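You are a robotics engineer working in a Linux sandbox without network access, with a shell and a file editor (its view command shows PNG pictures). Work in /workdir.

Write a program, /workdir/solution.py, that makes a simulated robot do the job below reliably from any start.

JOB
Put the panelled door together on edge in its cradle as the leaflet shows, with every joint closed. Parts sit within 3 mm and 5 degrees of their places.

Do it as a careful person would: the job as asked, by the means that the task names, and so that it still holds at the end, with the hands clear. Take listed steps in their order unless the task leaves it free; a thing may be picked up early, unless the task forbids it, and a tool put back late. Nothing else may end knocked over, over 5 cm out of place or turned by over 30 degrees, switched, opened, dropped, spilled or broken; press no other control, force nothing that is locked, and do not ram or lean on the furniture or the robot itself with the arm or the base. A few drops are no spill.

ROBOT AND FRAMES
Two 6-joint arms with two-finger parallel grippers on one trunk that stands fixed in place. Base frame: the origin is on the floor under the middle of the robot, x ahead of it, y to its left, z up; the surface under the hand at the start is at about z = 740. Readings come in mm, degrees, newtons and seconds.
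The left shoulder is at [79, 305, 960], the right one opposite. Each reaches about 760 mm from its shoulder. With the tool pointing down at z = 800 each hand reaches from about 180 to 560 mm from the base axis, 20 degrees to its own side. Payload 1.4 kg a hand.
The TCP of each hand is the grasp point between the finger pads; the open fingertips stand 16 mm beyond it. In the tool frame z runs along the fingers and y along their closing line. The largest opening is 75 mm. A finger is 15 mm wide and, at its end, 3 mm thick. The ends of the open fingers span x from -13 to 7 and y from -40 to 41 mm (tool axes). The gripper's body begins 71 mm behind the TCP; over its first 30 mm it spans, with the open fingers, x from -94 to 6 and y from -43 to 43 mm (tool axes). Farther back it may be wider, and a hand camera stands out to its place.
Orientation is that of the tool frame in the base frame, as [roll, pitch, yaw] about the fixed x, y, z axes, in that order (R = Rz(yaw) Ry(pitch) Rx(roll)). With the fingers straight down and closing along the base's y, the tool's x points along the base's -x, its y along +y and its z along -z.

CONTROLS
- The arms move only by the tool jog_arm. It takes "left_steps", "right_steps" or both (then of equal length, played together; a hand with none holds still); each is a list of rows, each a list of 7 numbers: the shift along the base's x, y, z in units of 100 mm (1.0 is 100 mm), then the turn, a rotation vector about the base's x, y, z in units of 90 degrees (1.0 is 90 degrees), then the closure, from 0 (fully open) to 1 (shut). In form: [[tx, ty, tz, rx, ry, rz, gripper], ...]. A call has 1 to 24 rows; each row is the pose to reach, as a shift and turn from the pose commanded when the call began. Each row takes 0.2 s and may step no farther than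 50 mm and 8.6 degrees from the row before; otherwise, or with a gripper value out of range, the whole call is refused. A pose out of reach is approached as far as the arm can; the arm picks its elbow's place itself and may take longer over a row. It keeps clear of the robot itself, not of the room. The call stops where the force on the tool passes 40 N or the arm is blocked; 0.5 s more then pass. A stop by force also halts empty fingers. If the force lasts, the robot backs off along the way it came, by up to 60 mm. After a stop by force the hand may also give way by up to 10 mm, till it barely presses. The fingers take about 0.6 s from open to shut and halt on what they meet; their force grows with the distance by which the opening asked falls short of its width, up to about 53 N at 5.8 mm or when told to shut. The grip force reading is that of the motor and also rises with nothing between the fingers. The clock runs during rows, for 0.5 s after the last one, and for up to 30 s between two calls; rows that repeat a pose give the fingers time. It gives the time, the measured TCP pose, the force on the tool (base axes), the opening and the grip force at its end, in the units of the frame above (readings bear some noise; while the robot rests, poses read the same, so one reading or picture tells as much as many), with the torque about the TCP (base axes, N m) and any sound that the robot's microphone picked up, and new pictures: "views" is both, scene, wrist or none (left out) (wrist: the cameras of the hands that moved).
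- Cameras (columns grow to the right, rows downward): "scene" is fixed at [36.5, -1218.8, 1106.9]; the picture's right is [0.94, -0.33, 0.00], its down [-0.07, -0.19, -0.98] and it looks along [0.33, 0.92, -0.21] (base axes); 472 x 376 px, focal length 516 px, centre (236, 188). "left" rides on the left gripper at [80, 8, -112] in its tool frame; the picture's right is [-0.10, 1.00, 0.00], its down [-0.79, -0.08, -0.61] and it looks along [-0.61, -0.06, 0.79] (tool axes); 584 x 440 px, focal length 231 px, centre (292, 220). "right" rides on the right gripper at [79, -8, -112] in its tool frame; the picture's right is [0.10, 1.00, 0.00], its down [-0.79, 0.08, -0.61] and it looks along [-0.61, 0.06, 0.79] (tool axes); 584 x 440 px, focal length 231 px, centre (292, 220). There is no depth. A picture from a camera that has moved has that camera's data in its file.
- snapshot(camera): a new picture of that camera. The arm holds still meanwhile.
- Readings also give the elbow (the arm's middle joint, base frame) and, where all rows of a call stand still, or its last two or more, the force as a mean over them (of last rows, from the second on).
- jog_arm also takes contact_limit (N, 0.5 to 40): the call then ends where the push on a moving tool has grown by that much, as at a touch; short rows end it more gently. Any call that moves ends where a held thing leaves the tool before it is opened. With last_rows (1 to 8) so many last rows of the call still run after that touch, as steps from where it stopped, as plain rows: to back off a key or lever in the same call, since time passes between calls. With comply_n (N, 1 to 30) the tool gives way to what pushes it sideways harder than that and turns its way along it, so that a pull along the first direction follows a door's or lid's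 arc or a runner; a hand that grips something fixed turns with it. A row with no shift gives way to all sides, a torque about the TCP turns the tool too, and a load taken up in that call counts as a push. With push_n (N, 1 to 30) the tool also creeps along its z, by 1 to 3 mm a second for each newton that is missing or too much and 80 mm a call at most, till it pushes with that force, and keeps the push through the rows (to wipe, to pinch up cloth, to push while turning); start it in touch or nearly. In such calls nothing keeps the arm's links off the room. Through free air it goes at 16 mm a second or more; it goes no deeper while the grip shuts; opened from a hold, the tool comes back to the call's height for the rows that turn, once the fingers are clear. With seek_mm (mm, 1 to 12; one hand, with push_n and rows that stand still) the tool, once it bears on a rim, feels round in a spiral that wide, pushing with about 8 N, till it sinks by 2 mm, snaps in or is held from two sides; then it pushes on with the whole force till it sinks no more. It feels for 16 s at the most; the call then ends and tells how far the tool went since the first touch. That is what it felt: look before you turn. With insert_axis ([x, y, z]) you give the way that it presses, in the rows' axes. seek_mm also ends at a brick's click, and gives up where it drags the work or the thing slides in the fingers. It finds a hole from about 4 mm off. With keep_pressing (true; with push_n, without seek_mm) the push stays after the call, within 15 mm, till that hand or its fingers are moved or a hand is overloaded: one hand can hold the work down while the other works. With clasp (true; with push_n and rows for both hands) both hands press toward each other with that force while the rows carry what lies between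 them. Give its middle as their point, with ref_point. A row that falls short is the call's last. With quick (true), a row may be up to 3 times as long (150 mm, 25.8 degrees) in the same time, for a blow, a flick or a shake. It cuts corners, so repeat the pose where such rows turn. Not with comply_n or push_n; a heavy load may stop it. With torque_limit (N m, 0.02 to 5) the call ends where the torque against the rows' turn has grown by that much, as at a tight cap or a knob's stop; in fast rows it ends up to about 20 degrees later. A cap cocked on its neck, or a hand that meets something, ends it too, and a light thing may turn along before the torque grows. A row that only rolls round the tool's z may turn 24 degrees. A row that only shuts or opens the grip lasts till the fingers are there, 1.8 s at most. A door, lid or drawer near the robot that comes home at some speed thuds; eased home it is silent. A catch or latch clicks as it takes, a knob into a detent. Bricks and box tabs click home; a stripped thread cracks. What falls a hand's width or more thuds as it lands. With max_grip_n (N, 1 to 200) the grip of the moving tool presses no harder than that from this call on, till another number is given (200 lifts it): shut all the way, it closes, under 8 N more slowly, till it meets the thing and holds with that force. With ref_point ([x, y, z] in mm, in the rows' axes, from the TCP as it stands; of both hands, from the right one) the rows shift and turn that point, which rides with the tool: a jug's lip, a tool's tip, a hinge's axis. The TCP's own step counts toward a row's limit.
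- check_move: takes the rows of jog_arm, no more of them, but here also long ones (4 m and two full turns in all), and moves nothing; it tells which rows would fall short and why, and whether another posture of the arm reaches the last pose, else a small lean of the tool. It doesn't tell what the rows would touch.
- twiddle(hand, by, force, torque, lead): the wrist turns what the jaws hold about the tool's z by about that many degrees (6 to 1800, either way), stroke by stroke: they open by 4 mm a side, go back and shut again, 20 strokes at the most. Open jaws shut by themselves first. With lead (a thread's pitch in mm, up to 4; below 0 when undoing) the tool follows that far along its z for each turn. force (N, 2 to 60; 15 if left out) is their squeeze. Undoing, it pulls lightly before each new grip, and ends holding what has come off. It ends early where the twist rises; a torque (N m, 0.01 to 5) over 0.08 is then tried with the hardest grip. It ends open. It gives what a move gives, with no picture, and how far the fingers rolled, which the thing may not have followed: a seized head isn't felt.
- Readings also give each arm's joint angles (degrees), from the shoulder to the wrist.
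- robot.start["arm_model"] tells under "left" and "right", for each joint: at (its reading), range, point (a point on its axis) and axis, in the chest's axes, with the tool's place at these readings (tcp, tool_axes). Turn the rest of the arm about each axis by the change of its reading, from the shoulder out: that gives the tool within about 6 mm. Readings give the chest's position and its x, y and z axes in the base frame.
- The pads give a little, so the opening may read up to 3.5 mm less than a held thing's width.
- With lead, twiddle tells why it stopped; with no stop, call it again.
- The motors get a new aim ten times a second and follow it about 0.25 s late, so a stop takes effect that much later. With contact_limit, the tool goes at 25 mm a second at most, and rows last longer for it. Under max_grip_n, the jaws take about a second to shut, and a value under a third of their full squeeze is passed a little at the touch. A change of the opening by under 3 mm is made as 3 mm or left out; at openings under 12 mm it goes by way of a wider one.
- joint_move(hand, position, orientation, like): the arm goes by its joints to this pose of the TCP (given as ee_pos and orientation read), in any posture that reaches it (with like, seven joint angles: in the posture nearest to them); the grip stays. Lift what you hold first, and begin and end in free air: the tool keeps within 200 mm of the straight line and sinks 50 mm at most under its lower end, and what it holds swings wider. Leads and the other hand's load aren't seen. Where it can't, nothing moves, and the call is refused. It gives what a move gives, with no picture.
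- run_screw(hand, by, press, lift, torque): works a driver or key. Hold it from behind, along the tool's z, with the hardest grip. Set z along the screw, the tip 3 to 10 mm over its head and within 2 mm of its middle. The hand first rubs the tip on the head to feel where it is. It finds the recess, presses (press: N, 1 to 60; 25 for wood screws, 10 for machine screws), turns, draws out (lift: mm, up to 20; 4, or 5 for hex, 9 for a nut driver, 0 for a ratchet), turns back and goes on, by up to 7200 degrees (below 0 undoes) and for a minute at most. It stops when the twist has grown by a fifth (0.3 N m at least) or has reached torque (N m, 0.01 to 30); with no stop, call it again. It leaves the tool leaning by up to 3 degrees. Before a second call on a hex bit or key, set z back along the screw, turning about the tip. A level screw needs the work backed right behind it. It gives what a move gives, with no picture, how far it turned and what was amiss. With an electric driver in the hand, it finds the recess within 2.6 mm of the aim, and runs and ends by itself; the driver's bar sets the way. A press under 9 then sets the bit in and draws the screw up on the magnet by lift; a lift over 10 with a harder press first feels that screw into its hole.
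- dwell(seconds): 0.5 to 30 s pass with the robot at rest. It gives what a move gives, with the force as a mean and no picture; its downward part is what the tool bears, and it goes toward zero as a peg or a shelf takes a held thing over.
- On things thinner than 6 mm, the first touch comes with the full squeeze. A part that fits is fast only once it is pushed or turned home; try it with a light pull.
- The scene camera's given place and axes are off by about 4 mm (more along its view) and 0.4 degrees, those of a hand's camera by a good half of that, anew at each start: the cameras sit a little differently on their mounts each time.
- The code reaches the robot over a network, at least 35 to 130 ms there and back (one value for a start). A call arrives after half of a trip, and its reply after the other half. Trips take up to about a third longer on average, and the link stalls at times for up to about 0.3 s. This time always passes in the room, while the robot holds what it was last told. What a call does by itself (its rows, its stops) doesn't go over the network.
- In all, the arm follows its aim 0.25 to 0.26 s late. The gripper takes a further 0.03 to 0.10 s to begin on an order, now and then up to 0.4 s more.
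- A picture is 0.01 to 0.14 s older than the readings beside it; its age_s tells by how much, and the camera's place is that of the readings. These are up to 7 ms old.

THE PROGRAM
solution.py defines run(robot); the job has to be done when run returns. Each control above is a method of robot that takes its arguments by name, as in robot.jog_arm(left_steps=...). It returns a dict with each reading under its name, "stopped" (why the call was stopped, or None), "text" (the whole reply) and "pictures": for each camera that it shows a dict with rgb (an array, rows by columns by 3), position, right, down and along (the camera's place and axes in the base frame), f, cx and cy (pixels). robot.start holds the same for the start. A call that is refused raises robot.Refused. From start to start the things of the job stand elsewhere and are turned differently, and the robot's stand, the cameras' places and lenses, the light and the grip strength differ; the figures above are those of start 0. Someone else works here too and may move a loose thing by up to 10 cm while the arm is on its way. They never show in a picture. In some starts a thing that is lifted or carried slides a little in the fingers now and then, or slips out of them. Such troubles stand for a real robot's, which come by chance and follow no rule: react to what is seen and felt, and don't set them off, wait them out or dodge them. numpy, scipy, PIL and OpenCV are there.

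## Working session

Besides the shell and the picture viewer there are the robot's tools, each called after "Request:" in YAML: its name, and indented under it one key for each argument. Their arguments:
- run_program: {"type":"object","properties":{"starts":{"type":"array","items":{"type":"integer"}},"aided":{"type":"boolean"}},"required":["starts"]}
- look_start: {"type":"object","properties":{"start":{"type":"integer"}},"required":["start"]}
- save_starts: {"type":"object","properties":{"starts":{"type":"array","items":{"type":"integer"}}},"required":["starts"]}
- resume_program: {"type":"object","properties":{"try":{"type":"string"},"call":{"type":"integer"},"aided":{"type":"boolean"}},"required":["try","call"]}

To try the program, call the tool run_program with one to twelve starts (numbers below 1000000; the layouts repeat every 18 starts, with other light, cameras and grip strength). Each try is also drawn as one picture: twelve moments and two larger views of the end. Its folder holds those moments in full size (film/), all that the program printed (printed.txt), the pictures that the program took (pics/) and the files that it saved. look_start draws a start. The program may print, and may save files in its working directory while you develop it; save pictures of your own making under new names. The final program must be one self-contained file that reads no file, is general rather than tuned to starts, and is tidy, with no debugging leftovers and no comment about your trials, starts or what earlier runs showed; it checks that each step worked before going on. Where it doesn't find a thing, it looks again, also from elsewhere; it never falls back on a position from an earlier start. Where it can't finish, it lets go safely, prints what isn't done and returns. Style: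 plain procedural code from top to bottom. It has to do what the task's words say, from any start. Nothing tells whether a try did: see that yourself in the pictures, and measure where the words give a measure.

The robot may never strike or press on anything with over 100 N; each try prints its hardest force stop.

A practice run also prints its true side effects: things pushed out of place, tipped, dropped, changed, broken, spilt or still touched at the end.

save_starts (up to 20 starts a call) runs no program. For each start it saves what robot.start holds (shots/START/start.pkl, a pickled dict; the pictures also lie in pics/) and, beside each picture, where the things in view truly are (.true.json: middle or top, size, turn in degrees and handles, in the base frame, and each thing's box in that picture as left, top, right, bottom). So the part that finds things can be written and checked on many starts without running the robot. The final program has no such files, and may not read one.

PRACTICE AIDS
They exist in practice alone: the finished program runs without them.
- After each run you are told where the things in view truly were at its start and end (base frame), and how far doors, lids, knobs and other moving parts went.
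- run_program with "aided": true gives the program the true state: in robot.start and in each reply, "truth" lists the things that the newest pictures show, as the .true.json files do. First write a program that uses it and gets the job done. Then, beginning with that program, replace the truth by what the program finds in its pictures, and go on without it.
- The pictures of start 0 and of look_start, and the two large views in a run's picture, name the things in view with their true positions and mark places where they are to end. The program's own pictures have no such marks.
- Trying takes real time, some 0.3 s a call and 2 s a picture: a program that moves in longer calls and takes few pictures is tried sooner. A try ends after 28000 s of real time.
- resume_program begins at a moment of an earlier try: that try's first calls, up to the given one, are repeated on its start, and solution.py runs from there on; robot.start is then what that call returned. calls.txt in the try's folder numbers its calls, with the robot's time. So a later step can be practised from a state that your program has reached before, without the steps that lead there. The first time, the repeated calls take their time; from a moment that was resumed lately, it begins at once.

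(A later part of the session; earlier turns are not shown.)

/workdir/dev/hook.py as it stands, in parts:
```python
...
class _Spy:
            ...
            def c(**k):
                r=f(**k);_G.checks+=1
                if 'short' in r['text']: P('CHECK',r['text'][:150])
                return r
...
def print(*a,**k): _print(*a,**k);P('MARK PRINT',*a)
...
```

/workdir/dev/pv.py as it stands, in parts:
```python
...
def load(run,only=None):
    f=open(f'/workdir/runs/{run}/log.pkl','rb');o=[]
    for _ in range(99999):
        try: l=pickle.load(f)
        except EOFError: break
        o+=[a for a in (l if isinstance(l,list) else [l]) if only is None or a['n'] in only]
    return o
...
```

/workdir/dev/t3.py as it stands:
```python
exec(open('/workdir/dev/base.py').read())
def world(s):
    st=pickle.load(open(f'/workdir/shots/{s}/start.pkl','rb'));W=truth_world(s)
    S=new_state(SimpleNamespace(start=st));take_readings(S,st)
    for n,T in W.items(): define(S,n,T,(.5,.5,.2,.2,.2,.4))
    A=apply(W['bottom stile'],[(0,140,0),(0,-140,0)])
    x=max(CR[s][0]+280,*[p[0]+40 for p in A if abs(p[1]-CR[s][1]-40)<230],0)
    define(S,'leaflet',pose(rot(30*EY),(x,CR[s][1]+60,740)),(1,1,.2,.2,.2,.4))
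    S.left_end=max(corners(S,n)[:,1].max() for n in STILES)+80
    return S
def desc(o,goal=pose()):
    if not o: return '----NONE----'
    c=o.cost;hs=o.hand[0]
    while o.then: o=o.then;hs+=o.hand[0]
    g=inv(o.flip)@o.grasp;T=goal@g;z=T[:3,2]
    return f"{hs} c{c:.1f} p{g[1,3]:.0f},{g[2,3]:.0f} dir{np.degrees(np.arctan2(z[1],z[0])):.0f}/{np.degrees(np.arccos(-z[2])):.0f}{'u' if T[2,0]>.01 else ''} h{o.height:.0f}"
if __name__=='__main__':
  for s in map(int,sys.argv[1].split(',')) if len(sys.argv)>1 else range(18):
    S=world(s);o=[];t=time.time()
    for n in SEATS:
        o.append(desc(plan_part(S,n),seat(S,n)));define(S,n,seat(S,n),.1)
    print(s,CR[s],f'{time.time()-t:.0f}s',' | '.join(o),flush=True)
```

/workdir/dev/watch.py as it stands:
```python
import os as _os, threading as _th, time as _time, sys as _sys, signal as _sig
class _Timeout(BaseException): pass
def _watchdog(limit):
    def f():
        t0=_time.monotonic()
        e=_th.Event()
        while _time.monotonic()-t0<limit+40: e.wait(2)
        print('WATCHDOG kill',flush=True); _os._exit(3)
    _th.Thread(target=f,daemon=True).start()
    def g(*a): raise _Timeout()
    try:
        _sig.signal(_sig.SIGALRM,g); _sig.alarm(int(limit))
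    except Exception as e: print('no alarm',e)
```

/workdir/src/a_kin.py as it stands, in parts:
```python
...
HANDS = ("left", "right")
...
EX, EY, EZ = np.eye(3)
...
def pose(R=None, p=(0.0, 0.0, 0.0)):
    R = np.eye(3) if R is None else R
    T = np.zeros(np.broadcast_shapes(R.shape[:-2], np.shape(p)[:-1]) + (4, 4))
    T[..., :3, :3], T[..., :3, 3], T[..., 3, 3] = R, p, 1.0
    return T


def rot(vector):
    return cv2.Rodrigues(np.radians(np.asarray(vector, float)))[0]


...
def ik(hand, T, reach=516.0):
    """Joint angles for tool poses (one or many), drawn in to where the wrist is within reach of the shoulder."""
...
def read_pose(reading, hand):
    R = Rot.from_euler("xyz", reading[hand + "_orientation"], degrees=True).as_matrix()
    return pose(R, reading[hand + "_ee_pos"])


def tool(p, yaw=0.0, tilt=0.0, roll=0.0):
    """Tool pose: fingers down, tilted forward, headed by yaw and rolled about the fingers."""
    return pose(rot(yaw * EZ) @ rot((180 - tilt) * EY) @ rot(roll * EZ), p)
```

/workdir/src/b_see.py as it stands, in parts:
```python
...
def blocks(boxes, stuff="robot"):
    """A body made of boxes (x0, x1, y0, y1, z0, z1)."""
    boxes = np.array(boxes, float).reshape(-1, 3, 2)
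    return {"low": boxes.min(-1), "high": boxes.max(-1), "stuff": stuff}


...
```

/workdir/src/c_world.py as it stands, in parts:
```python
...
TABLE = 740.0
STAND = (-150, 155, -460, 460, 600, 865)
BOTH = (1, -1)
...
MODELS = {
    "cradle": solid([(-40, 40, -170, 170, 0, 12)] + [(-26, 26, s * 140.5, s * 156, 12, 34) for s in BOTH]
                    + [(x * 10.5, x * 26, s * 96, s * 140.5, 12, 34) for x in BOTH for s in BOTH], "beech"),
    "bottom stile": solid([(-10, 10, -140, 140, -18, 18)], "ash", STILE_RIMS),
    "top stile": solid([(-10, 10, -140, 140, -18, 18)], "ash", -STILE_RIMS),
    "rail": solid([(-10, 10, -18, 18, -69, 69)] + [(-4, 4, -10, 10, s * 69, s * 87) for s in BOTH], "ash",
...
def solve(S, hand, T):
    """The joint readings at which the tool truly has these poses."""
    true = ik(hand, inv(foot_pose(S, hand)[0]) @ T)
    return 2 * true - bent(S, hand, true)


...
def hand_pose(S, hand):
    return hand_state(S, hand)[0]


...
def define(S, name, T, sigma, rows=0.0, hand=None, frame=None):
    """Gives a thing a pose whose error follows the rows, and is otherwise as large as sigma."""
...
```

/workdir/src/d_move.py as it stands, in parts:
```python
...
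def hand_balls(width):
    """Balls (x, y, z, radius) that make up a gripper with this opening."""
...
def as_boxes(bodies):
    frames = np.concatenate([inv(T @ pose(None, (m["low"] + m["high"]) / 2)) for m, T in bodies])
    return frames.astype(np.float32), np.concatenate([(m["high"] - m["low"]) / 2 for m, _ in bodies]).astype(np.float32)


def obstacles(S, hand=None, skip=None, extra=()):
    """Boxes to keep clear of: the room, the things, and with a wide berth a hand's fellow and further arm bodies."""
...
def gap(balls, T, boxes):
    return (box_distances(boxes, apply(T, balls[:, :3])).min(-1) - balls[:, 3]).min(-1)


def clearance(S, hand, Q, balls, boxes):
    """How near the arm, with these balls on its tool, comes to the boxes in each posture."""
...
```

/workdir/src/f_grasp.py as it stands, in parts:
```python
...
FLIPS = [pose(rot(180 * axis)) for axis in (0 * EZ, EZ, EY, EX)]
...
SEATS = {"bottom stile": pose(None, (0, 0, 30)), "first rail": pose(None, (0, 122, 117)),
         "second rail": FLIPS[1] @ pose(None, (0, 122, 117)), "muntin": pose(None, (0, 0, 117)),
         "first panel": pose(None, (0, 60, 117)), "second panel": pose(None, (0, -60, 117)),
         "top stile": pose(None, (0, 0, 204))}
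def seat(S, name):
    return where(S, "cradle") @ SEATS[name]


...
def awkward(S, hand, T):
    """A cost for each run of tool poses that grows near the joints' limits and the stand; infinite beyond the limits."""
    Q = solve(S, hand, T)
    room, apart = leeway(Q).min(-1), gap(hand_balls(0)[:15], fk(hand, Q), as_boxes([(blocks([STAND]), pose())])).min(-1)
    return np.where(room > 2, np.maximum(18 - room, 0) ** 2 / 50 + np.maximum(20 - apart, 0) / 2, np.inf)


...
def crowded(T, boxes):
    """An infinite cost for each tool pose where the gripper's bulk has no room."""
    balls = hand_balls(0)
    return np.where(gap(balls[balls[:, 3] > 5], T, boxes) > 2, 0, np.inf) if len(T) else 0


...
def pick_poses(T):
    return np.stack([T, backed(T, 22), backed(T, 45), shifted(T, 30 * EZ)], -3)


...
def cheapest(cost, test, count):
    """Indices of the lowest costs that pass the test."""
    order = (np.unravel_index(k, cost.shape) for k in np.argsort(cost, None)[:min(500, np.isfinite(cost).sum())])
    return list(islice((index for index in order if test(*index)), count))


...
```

```bash
cd /workdir; grep -vE '\] look' runs/038_start1/out.txt | cut -c1-150 | head -90
```

```text
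[23] inspected first rail 0.07 [-1.  0. -0.]
[25] inspected muntin 0.39 [-1. -0. -0.]
[27] inspected second rail 0.06 [-1. -0.  0.]
[27] MARK sorted t=57.5 cpu=8 real=30 checks=16
[27] plan first panel r c0.9 p0,52 dir90/55 h0
[37] hold first panel right True F=-0 -0 -0 w=10.5
[45] MARK freed True [ 478.47 -230.93  740.02] [-26.05  -1.39 113.69]
[46] MARK fetched first panel t=105.4 cpu=13 real=54 checks=29
[47] MARK DROP first panel [ 388. -184.  926.]
[48] MARK PRINT Trying again the first panel has slipped out of the right hand
[48] TRACE notice_drop:721 < send:740 < set_fingers:837 < move:2333 < travel:785 < _run0:2358
[66] best first panel 4 [ 406. -166.  769.] [1.   0.08 0.05] q0.42
[72] best first panel 6 [ 406. -166.  769.] [-1.   -0.07  0.05] q0.42
[72] MARK tracked first panel True [ 406. -166.  769.] [-1.   -0.07  0.05] truth off 6.6 tilt 88
[78] inspected first rail 0.00 [ 1. -0.  0.]
[78] MARK sorted t=187.7 cpu=33 real=100 checks=47
[90] MARK dragged first panel True [ 363. -151.  540.]
[90] MARK test drag True
[99] best first panel 4 [ 360. -149.  766.] [-1.    0.04 -0.02] q0.47
[105] best first panel 6 [ 360. -149.  766.] [ 1.   -0.04 -0.01] q0.46
[105] MARK tracked first panel True [ 360. -149.  766.] [ 1.   -0.04 -0.01] truth off 5.9 tilt 89
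[119] best first rail 4 [ 299. -134.  750.] [-1.    0.01 -0.01] q0.56
[124] best first rail 6 [ 299. -135.  750.] [ 1. -0.  0.] q0.61
[124] MARK tracked first rail True [ 299. -135.  750.] [ 1. -0.  0.] truth off 4.7 tilt 90
[126] inspected first rail -0.04 [ 1. -0.  0.]
[126] MARK sorted t=319.1 cpu=66 real=176 checks=76
[126] plan first panel rl c7.1 p-20,52 dir-90/55 h0
[137] hold first panel right False F=-0 -0 -3 w=74.8
[137] MARK sorted t=340.1 cpu=68 real=184 checks=82
[137] plan first panel rl c9.8 p-20,52 dir-90/55 h0
[140] hold first panel right False F=5 1 -1 w=74.8
[149] best first panel 4 [ 352. -166.  766.] [-1.    0.04  0.02] q0.49
[153] best first panel 6 [ 352. -165.  766.] [ 1.    0.01 -0.01] q0.46
[153] MARK tracked first panel True [ 352. -165.  766.] [ 1.    0.01 -0.01] truth off 5.4 tilt 89
[153] MARK sorted t=375.0 cpu=82 real=211 checks=90
[153] plan first panel rl c11.1 p0,52 dir-90/55u h0
[163] hold first panel right False F=-0 -1 -3 w=75.1
[163] MARK sorted t=398.9 cpu=84 real=219 checks=95
[163] plan first panel rl c13.2 p-20,52 dir-90/55 h0
[166] hold first panel right False F=5 1 -1 w=75.1
[175] best first panel 4 [ 357. -140.  765.] [ 1.   -0.06 -0.01] q0.50
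[180] best first panel 6 [ 357. -140.  766.] [ 1.   -0.06 -0.  ] q0.44
[180] MARK tracked first panel True [ 357. -140.  766.] [ 1.   -0.06 -0.  ] truth off 5.7 tilt 89
[180] MARK sorted t=439.6 cpu=99 real=246 checks=104
[180] plan first panel rl c14.7 p0,52 dir-90/55u h0
[193] hold first panel right False F=-0 0 -3 w=74.5
[193] MARK sorted t=468.4 cpu=100 real=256 checks=112
[193] plan first panel rl c16.6 p-20,52 dir-90/55 h0
[196] hold first panel right False F=4 2 -1 w=74.5
[196] MARK PRINT Trying again I can't get hold of the first panel
[196] TRACE fetch:1782 < _run0:2353
[214] best first panel 4 [ 352. -153.  766.] [ 1.   -0.03 -0.02] q0.44
[220] best first panel 6 [ 351. -153.  766.] [-1.   -0.03  0.01] q0.42
[220] MARK tracked first panel True [ 351. -153.  766.] [-1.   -0.03  0.01] truth off 5.5 tilt 89
[220] MARK sorted t=527.7 cpu=114 real=288 checks=127
[220] plan first panel rl c19.3 p-20,52 dir-90/55 h0
[231] hold first panel right False F=0 -1 -3 w=74.5
[231] MARK sorted t=553.4 cpu=116 real=296 checks=133
[231] plan first panel rl c21.3 p0,52 dir-90/55u h0
[234] hold first panel right False F=-5 -1 0 w=74.5
[243] best first panel 4 [ 335. -188.  760.] [-0.93 -0.37  0.  ] q0.46
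[249] best first panel 6 [ 335. -188.  760.] [-0.93 -0.37  0.01] q0.45
[249] MARK tracked first panel True [ 335. -188.  760.] [-0.93 -0.37  0.01] truth off 4.6 tilt 90
[249] MARK sorted t=598.8 cpu=129 real=323 checks=143
[249] plan first panel lr c4.7 p0,52 dir90/55 h0
[261] hold first panel left True F=-5 5 3 w=10.3
[263] MARK fetched first panel t=638.8 cpu=136 real=340 checks=152
[276] hold first panel right True F=-2 -5 -0 w=10.5
[280] MARK handed t=678.3 cpu=139 real=359 checks=162
[281] MARK DROP first panel [ 384.  -69. 1071.]
[282] MARK PRINT Trying again the first panel has slipped out of the right hand
[282] TRACE notice_drop:721 < send:740 < set_fingers:837 < move:2333 < travel:785 < _run0:2358
[300] best first panel 4 [ 500. -222.  822.] [ 0. -0.  1.] q0.62
[306] best first panel 6 [469. 110. 744.] [-1.    0.02  0.04] q0.32
[311] best first panel 8 [469. 111. 751.] [ 0.99  0.16 -0.  ] q0.42
[321] best first panel 4 [469. 113. 751.] [ 0.99 -0.17  0.01] q0.44
[326] best first panel 6 [469. 110. 750.] [0.98 0.19 0.01] q0.46
[326] MARK tracked first panel True [469. 110. 750.] [0.98 0.19 0.01] truth off 7.8 tilt 90
[326] MARK sorted t=804.3 cpu=168 real=427 checks=189
[326] MARK dragged first panel False [469. 110. 750.]
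[326] MARK test drag False
[326] MARK sorted t=804.3 cpu=170 real=428 checks=189
[326] plan first panel lr c7.1 p0,52 dir90/55 h0
[340] hold first panel left False F=5 -2 -1 w=75.1
[340] MARK sorted t=845.7 cpu=175 real=446 checks=198
[340] plan first panel lr c9.5 p0,52 dir90/65 h0
[343] hold first panel left False F=-4 4 -0 w=75.1
[353] best first panel 4 [492. 113. 744.] [1.   0.02 0.01] q0.51
[358] best first panel 6 [492. 113. 745.] [ 1. -0. -0.] q0.51
[358] MARK tracked first panel True [492. 113. 745.] [ 1. -0. -0.] truth off 7.9 tilt 90
```

```bash
cd /workdir; cat > dev/rp.py <<'EOF'
# rp.py RUN a b : replies
exec(open('/workdir/dev/pv.py').read().split("if __name__")[0])
for l in load(sys.argv[1],range(int(sys.argv[2]),int(sys.argv[3])+1)):
    r=l['reply'];h=[h for h in HANDS if h+'_steps' in l['args']]
    if not h: print(l['n'],l['name'],l['args'].get('camera'));continue
    h=h[0];S=SimpleNamespace(**pickle.loads(l['S']));take=ik(h,read_pose(r,h));S.arms[h].q=take;T=hand_pose(S,h)
    rows=np.array(l['args'][h+'_steps'])
    print(l['n'],h,len(rows),'cl %.2f'%rows[-1,6],'tcp',T[:3,3].round(1),'z',T[:3,2].round(2),'F',r.get(h+'_mean force') or r[h+'_force'],'w',r[h+'_width'],r[h+'_finger_force'],r['stopped'],r['text'].split('\n')[0][:60] if len(sys.argv)>4 else '')
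EOF
python3 dev/rp.py 038_start1 127 140; python3 dev/pv.py 038_start1 131,133,140,161,166,336 3 1 60,60,520,400
```

```text
127 right 3 cl 0.00 tcp [ 268.9 -134.3  848.4] z [-0.28  0.59 -0.75] F [3.73, 1.37, -0.52] w 74.8 0.0 None 
128 right 22 cl 0.00 tcp [ 352.9 -152.6  824.3] z [-0.02 -0.07 -1.  ] F [-4.74, -3.02, -0.13] w 74.8 0.1 None 
129 snapshot right
130 right 6 cl 0.00 tcp [ 362.8 -145.5  809.1] z [ 0.01 -0.03 -1.  ] F [0.59, -0.75, 1.89] w 74.8 0.1 None 
131 right 3 cl 0.00 tcp [ 361.  -146.3  808.4] z [ 0.01 -0.04 -1.  ] F [1.22, -0.17, 1.68] w 74.8 0.1 None 
132 snapshot right
133 right 5 cl 0.00 tcp [ 360.3 -147.9  787.8] z [ 0.01 -0.04 -1.  ] F [0.39, -0.44, 1.86] w 74.8 0.0 None 
134 right 3 cl 0.00 tcp [ 360.2 -149.   785.1] z [ 0.01 -0.04 -1.  ] F [0.27, -0.05, 8.77] w 74.8 0.3 None 
135 right 3 cl 1.00 tcp [ 360.5 -145.7  787.5] z [ 0.01 -0.03 -1.  ] F [-0.03, 0.02, 10.5] w 0.0 43.3 None 
136 right 3 cl 0.00 tcp [ 364.4 -136.4  787.8] z [ 0.02  0.01 -1.  ] F [1.15, 2.2, 11.25] w 74.5 0.0 None 
137 right 8 cl 0.00 tcp [ 358.8 -138.9  830. ] z [-0.    0.01 -1.  ] F [-0.48, -0.37, -2.91] w 74.8 0.1 None 
138 right 3 cl 0.00 tcp [ 361.5 -138.1  828.8] z [ 0.01  0.01 -1.  ] F [-0.34, 0.15, -2.63] w 74.8 0.1 None 
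139 right 4 cl 0.00 tcp [ 345.  -143.   830.6] z [ 0.01 -0.04 -1.  ] F [4.69, 1.42, -0.92] w 74.8 0.0 None 
140 snapshot rightTraceback (most recent call last):
  File "/workdir/dev/pv.py", line 17, in <module>
    raw=k.endswith('r');l=L[int(k.rstrip('r'))];S,v=state(l)
                                                    ~~~~~^^^
  File "/workdir/dev/pv.py", line 13, in state
    return S,take_view(S,l['args']['camera'])
                         ~~~~~~~~~^^^^^^^^^^
KeyError: 'camera'
```

```bash
cd /workdir; for r in "160 162" "190 192" "228 230" "337 339"; do python3 dev/rp.py 038_start1 $r; done;  grep -vE '\] look|best' runs/038_start1/out.txt | cut -c1-120 | sed -n '72,120p'; python3 dev/pv.py 038_start1 132,140,166,343 2 1.5 60,60,520,400
```

```text
160 right 3 cl 0.00 tcp [ 359.3 -168.8  785.2] z [ 0.03 -0.   -1.  ] F [1.78, -0.13, 8.48] w 74.8 0.0 None 
161 right 3 cl 1.00 tcp [ 358.8 -170.4  787.9] z [ 0.03 -0.01 -1.  ] F [1.1, -0.5, 10.98] w 0.0 32.7 None 
162 right 3 cl 0.00 tcp [ 350.6 -182.3  789.6] z [-0.   -0.06 -1.  ] F [1.2, -3.19, 14.47] w 74.5 0.1 None 
190 right 3 cl 0.00 tcp [ 380.7 -145.1  784.7] z [ 0.01 -0.05 -1.  ] F [0.13, 0.97, 9.18] w 75.1 0.1 None 
191 right 3 cl 1.00 tcp [ 381.3 -146.2  787.5] z [ 0.02 -0.05 -1.  ] F [0.89, 0.71, 11.16] w 0.0 41.0 None 
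192 right 3 cl 0.00 tcp [ 387.1 -130.1  788.3] z [ 0.03  0.02 -1.  ] F [2.19, 3.78, 13.27] w 74.2 0.2 None 
228 right 3 cl 0.00 tcp [ 351.4 -153.7  784.8] z [ 0.03 -0.03 -1.  ] F [1.0, 1.36, 9.29] w 74.5 0.1 None 
229 right 3 cl 1.00 tcp [ 354.1 -152.4  787.7] z [ 0.04 -0.02 -1.  ] F [0.5, 0.97, 10.86] w 0.0 41.4 None 
230 right 3 cl 0.00 tcp [ 348.  -158.   777.5] z [ 0.02 -0.05 -1.  ] F [-0.52, 0.88, 7.48] w 74.5 0.1 None 
337 left 3 cl 0.00 tcp [461.8 124.5 768.7] z [ 0.17  0.   -0.98] F [-6.66, 1.41, 7.77] w 75.1 0.1 None 
338 left 3 cl 1.00 tcp [461.1 124.8 766.5] z [ 0.17  0.   -0.99] F [-5.47, 0.7, 7.78] w 0.0 40.1 None 
339 left 3 cl 0.00 tcp [481.9 122.7 771.3] z [ 0.24 -0.01 -0.97] F [-2.1, 0.82, 6.23] w 74.8 0.1 None 
[370] MARK dragged first panel True [469. 152. 540.]
[385] MARK tracked first panel True [472. 149. 746.] [ 1.   -0.    0.01] truth off 7.8 tilt 90
[385] MARK sorted t=965.2 cpu=207 real=514 checks=226
[385] plan first panel lr c7.9 p0,52 dir90/55 h0
[395] hold first panel left False F=-1 -0 -3 w=74.5
[395] MARK sorted t=991.0 cpu=212 real=526 checks=231
[395] plan first panel lr c8.9 p0,52 dir90/60 h0
[399] hold first panel left False F=0 -1 2 w=74.5
[414] MARK tracked first panel True [466. 145. 746.] [ 1.    0.05 -0.  ] truth off 5.9 tilt 90
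[414] MARK sorted t=1052.8 cpu=230 real=563 checks=242
[414] plan first panel lr c10.0 p0,52 dir90/55 h0
[425] STOPPED stopped in row 1 (left hand): the force on the tool passed its limit at 40 N (the readings are from after 
[427] hold first panel left False F=-1 0 -2 w=74.8
[427] MARK PRINT Trying again I can't get hold of the first panel
[427] TRACE fetch:1782 < _run0:2353
[439] MARK sorted t=1102.7 cpu=236 real=583 checks=256
[439] plan first panel lr c10.8 p0,52 dir90/65 h0
[454] hold first panel left False F=-1 1 -3 w=74.8
[454] MARK sorted t=1132.0 cpu=241 real=597 checks=266
[454] plan first panel lr c13.0 p0,52 dir90/55 h0
[458] hold first panel left False F=-7 3 0 w=74.8
[473] MARK tracked first panel True [466. 138. 746.] [1.   0.06 0.01] truth off 6.1 tilt 90
[473] MARK sorted t=1191.6 cpu=260 real=634 checks=277
[473] plan first panel lr c13.0 p0,52 dir90/55 h0
[485] hold first panel left False F=-1 0 -3 w=75.1
[485] MARK sorted t=1220.2 cpu=265 real=648 checks=284
[485] plan first panel lr c15.2 p0,52 dir90/55 h0
[498] hold first panel left False F=-1 1 -3 w=74.5
[498] MARK sorted t=1248.6 cpu=270 real=663 checks=292
[498] plan first panel lr c15.6 p0,52 dir90/65 h0
[509] hold first panel left False F=-1 -1 -3 w=74.8
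[509] MARK sorted t=1274.3 cpu=276 real=676 checks=298
[509] plan first panel lr c17.5 p0,52 dir90/60 h0
[512] hold first panel left False F=-6 2 1 w=74.8
[512] MARK PRINT Trying again I can't get hold of the first panel
[512] TRACE fetch:1782 < _run0:2353
[535] MARK tracked first panel True [489. 135. 745.] [1.   0.01 0.01] truth off 7.9 tilt 90
[535] MARK sorted t=1332.8 cpu=294 real=714 checks=312
[535] plan first panel ----NONE----
[535] MARK dragged first panel False [489. 135. 745.]
[535] plan first panel ----NONE----
[535] plan first panel ----NONE----
[535] plan first panel ----NONE----
[535] plan first panel ----NONE----
[535] plan first panel ----NONE----
[535] plan first panel ----NONE----
[535] MARK PRINT Trying again no hand can bring the first panel to its place
[535] TRACE turn_round:1667 < fetch:1770 < _run0:2353
[544] MARK sorted t=1373.3 cpu=317 real=746 checks=317
```

View /workdir/dev/s.png

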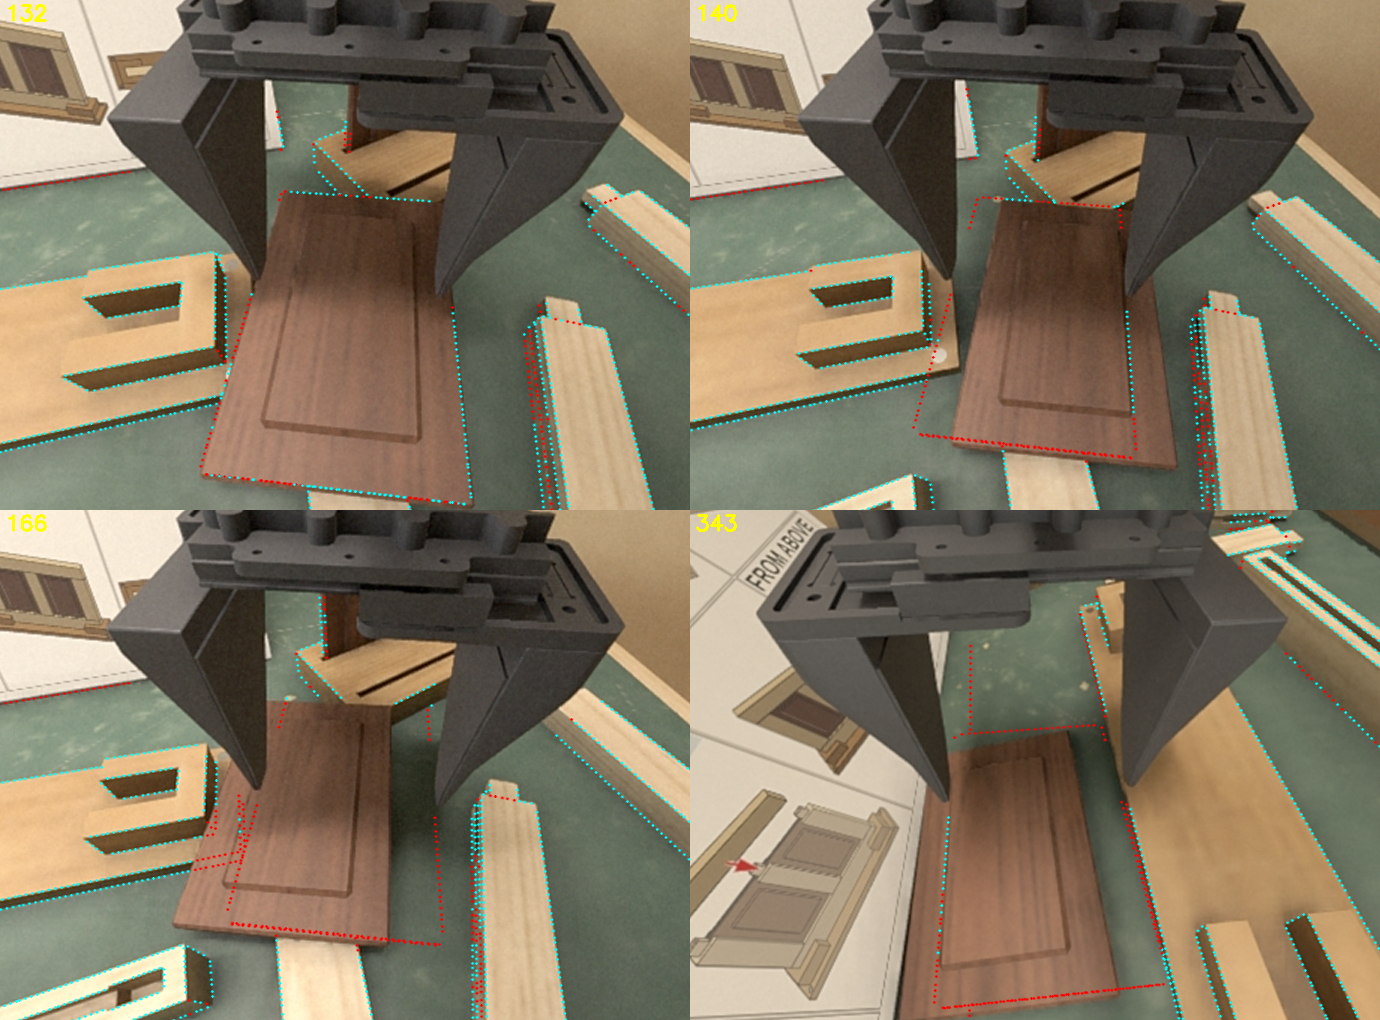

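```bash
cd /workdir; cat > dev/t61.py <<'EOF'
exec(open('/workdir/dev/t3.py').read().split("if __name__")[0])
G0=np.array([flip@tool((0,y,z),yaw,tilt) for flip in FLIPS for yaw in (90,-90) for tilt in range(-100,101,10) for y in (-38,-20,0,20,38) for z in (63,45,20)])
G0=G0[(gap(hand_balls(23),G0,as_boxes([(MODELS['panel'],pose())]))>3)]
print(len(G0))
for s in (13,3,11,10,1,14,17,15,4,8):
    S=world(s);cx,cy=CR[s]
    for n in list(SEATS)[:5]: define(S,n,seat(S,n),.1)
    FIXTURES=blocks([(cx-245,1100,cy-535,1100,600,TABLE),STAND,(-45,45,-45,45,865,1700)]+[(15,105,k*255,k*345,865,1000) for k in BOTH])
    name='second panel';o=[]
    spots=[(x,cy-535+22) for x in range(cx-245+25,600,70)]+[(cx-245+22,y) for y in (-300,-100,100,300)]
    for p in spots:
        r=[]
        for pitch in (0,12,24):
            w=[]
            for yaw in (0,45,90,135):
                T=pose(rot(yaw*EZ)@rot(90*EY),(*p,745.5));define(S,name,T,.1);best=np.inf
                P_=T@G0;ax=np.cross(EZ,P_[:,:3,2]);P_[:,:3,:3]=Rot.from_rotvec(pitch*ax,degrees=True).as_matrix()@P_[:,:3,:3]
                for h in HANDS:
                    poses=pick_poses(P_);boxes=obstacles(S,skip=name);c=awkward(S,h,poses);k=np.isfinite(c)
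                    if not k.any(): continue
                    c[k]+=crowded(poses[k,0],boxes)
                    f=cheapest(c,lambda k:np.all(clearance(S,h,solve(S,h,poses[k,:3]),hand_balls(35),boxes)>(3,5,8)),1)
                    if f: best=min(best,c[f[0]])
                w.append('%d'%min(best,9) if np.isfinite(best) else '.')
            r.append(''.join(w))
        o.append('(%d,%d)'%p+'/'.join(r))
    print(s,CR[s],' '.join(o),flush=True)
EOF
timeout 550 python3 dev/t61.py
```

```text
1736
13 (370, -30) (150,-543)..../2017/0002 (220,-543)..../000./000. (290,-543)..../..../.... (360,-543)..../..../.... (430,-543)..../..../.... (500,-543)..../..../.... (570,-543)..../..../.... (147,-300)..../..../.... (147,-100)..../..../.... (147,100)..../..../.... (147,300)..../..../....
3 (470, -30) (250,-543)..../00.2/00.0 (320,-543)..../..../.... (390,-543)..../..../.... (460,-543)..../..../.... (530,-543)..../..../.... (247,-300)..../..../.... (247,-100)..../..../.... (247,100)..../..../.... (247,300)..../..../....
11 (520, -30) (300,-543)..../..../.... (370,-543)..../..../.... (440,-543)..../..../.... (510,-543)..../..../.... (580,-543)..../..../.... (297,-300)..../..../.... (297,-100)..../..../.... (297,100)..../..../.... (297,300)..../..../....
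10 (470, 20) (250,-493)..../4.../00.1 (320,-493)..../..../.... (390,-493)..../..../.... (460,-493)..../..../.... (530,-493)..../..../.... (247,-300)..../..../.... (247,-100)..../..../.... (247,100)..../..../.... (247,300)..../..../....
1 (370, 70) (150,-443)..../..../.211 (220,-443)..../.7../3004 (290,-443)..../..../.... (360,-443)..../..../.... (430,-443)..../..../.... (500,-443)..../..../.... (570,-443)..../..../.... (147,-300)..../..../.... (147,-100)..../..../.... (147,100)..../..../.... (147,300)..../..../....
14 (470, 70) (250,-443)..../..../11.. (320,-443)..../..../.... (390,-443)..../..../.... (460,-443)..../..../.... (530,-443)..../..../.... (247,-300)..../..../.... (247,-100)..../..../.... (247,100)..../..../.... (247,300)..../..../....
17 (370, 120) (150,-393)..../..../...2 (220,-393)..../..../.... (290,-393)..../..../.... (360,-393)..../..../.... (430,-393)..../..../.... (500,-393)..../..../.... (570,-393)..../..../.... (147,-300)..../..../.... (147,-100)..../..../.... (147,100)..../..../.... (147,300)..../..../....
15 (420, 120) (200,-393)..../..../.... (270,-393)..../..../.... (340,-393)..../..../.... (410,-393)..../..../.... (480,-393)..../..../.... (550,-393)..../..../.... (197,-300)..../..../.... (197,-100)..../..../.... (197,100)..../..../.... (197,300)..../..../....
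4 (420, 170) (200,-343)..../..../.... (270,-343)..../..../.... (340,-343)..../..../.... (410,-343)..../..../.... (480,-343)..../..../.... (550,-343)..../..../.... (197,-300)..../..../.... (197,-100)..../..../.... (197,100)..../..../.... (197,300)..../..../....
8 (520, 170) (300,-343)..../..../.... (370,-343)..../..../.... (440,-343)..../..../.... (510,-343)..../..../.... (580,-343)..../..../.... (297,-300)..../..../.... (297,-100)..../..../.... (297,100)..../..../.... (297,300)..../..../....
```

```bash
cd /workdir; ls; ls dev src; wc -l src/*.py; cat dev/drop.py; cat dev/build.py
```

```text
__pycache__
dev
old
pics
runs
shots
solution.py
src
start0
dev:
a0.txt
a1.txt
base.py
build.py
c.py
cal1.py
cal2.py
cal3.py
cal4.py
cam
cand_0.pkl
cand_1.pkl
drop.py
ent.sh
ex10.py
ex11.py
ex12.py
ex13.py
ex14.py
ex15.py
ex16.py
ex17.py
ex2.py
ex3.py
ex4.py
ex5.py
ex6.py
ex7.py
ex8.py
ex9.py
hook.py
kin0.py
kp.py
lay.py
mk_survey.py
mock.py
mock0.py
mock2.py
models0.py
o.sh
ortho.py
ov.py
ov0.png
ov1.png
ov2.png
ov3.png
ov4.png
ov5.png
pv.py
reach.py
rp.py
s.png
s1.png
sheet.py
stand.py
stats.py
sub.py
sv
sv.py
t1.py
t10.py
t11.py
t12.py
t13.py
t14.py
t15.py
t16.py
t17.py
t18.py
t19.py
t2.py
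t20.py
t21.py
t22.py
t23.py
t24.py
t25.py
t26.py
t27.py
t28.py
t29.py
t3.py
t30.py
t31.py
t32.py
t33.py
t34.py
t35.py
t36.py
t37.py
t38.py
t39.py
t4.py
t40.py
t41.py
t42.py
t43.py
t44.py
t45.py
t46.py
t47.py
t48.py
t49.py
t5.py
t50.py
t51.py
t52.py
t53.py
t54.py
t55.py
t56.py
t57.py
t58.py
t59.py
t6.py
t60.py
t61.py
t7.py
t8.py
t9.py
watch.py

src:
a_kin.py
b_see.py
c_world.py
d_move.py
e_find.py
e_lost.py
f_grasp.py
g_work.py
   152 src/a_kin.py
   184 src/b_see.py
   227 src/c_world.py
   274 src/d_move.py
   392 src/e_find.py
   137 src/e_lost.py
   229 src/f_grasp.py
   588 src/g_work.py
  2183 total

# forced drops
_G.drops={};_G.armed=None;_G.open=None
_SpyGet=_Spy.__getattr__
def _get(s,n):
    f=_SpyGet(s,n)
    def g(**k):
        if n=='jog_arm' and _G.open:
            for h in HANDS:
                for r in k.get(h+'_steps',[])[-4:]: r[6]=_G.open
        r=f(**k)
        for t in r.get('truth') or []: _G.truth[(t['name'],round(t['centre'][0]/30),round(t['centre'][1]/30))]=(_G.calls,t)
        return r
    return g
_Spy.__getattr__=_get;_G.truth={};_G.rng=None
_move1=move
def move(S,hand,Q):
    arm=S.arms[hand]
    if _G.rng is None: _G.rng=np.random.default_rng(int(np.asarray(S.robot.start['pictures']['left']['rgb']).sum()))
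    if arm.holds and _G.armed==arm.holds and _G.drops.get(arm.holds,0)>0 and len(Q)>7:
        _G.drops[arm.holds]-=1;_G.armed=None
        k=min(_G.rng.integers(6,14),len(Q));_G.open=max(1-(arm.width+14)/75,0.001)
        send(S,hand,lead(S,hand,np.array(Q[:k])));_G.open=None
        P('MARK DROP',arm.holds,where(S,arm.holds)[:3,3].round(0))
        set_fingers(S,hand,0)
    _move1(S,hand,Q)
def _arm(S,r,n): _G.armed=n
_wrap('fetch',_arm)
def _truth(S,n):
    p=where(S,n)[:3,3];c=[(np.linalg.norm(p-t['centre']),t) for k,t in _G.truth.values() if k>_G.calls-4 and KINDS[n].split()[-1] in t['name']]
    if not c: return ''
    d,t=min(c,key=lambda a:a[0]);return 'truth off %.1f tilt %s'%(d,t.get('tilt'))
_wrap('best_pose',lambda S,r,v,n,*a:P('best',n,len(v),r[0][:3,3].round(0),r[0][2,:3].round(2),'q%.2f'%r[1]))
_wrap('track_down',lambda S,r,n:P('MARK tracked',n,n not in S.missing,where(S,n)[:3,3].round(0),where(S,n)[2,:3].round(2),_truth(S,n)))
_wrap('drag',lambda S,r,n:P('MARK dragged',n,r,where(S,n)[:3,3].round(0)))
_wrap('inspect',lambda S,r,n:P('inspected',n,'%.2f'%r,where(S,n)[2,:3].round(2)))
import sys,glob,base64,zlib
# build.py EXPERIMENT [RUN CALL]
src=''.join(open(f).read() for f in sorted(glob.glob('/workdir/src/*.py')))
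if sys.argv[1]=='final': open('/workdir/solution.py','w').write(src);sys.exit()
st='_STATE=None\n'
if len(sys.argv)>2:
    b=open(f'/workdir/runs/{sys.argv[2]}/state_{sys.argv[3]}.pkl','rb').read()
    st=f'import base64,zlib\n_STATE=({sys.argv[3]},zlib.decompress(base64.b64decode("{base64.b64encode(zlib.compress(b)).decode()}")))\n'
open('/workdir/solution.py','w').write(src+'\n'+open('/workdir/dev/watch.py').read()+open('/workdir/dev/hook.py').read()+open('/workdir/dev/drop.py').read()+st+open(f'/workdir/dev/{sys.argv[1]}.py').read())
```

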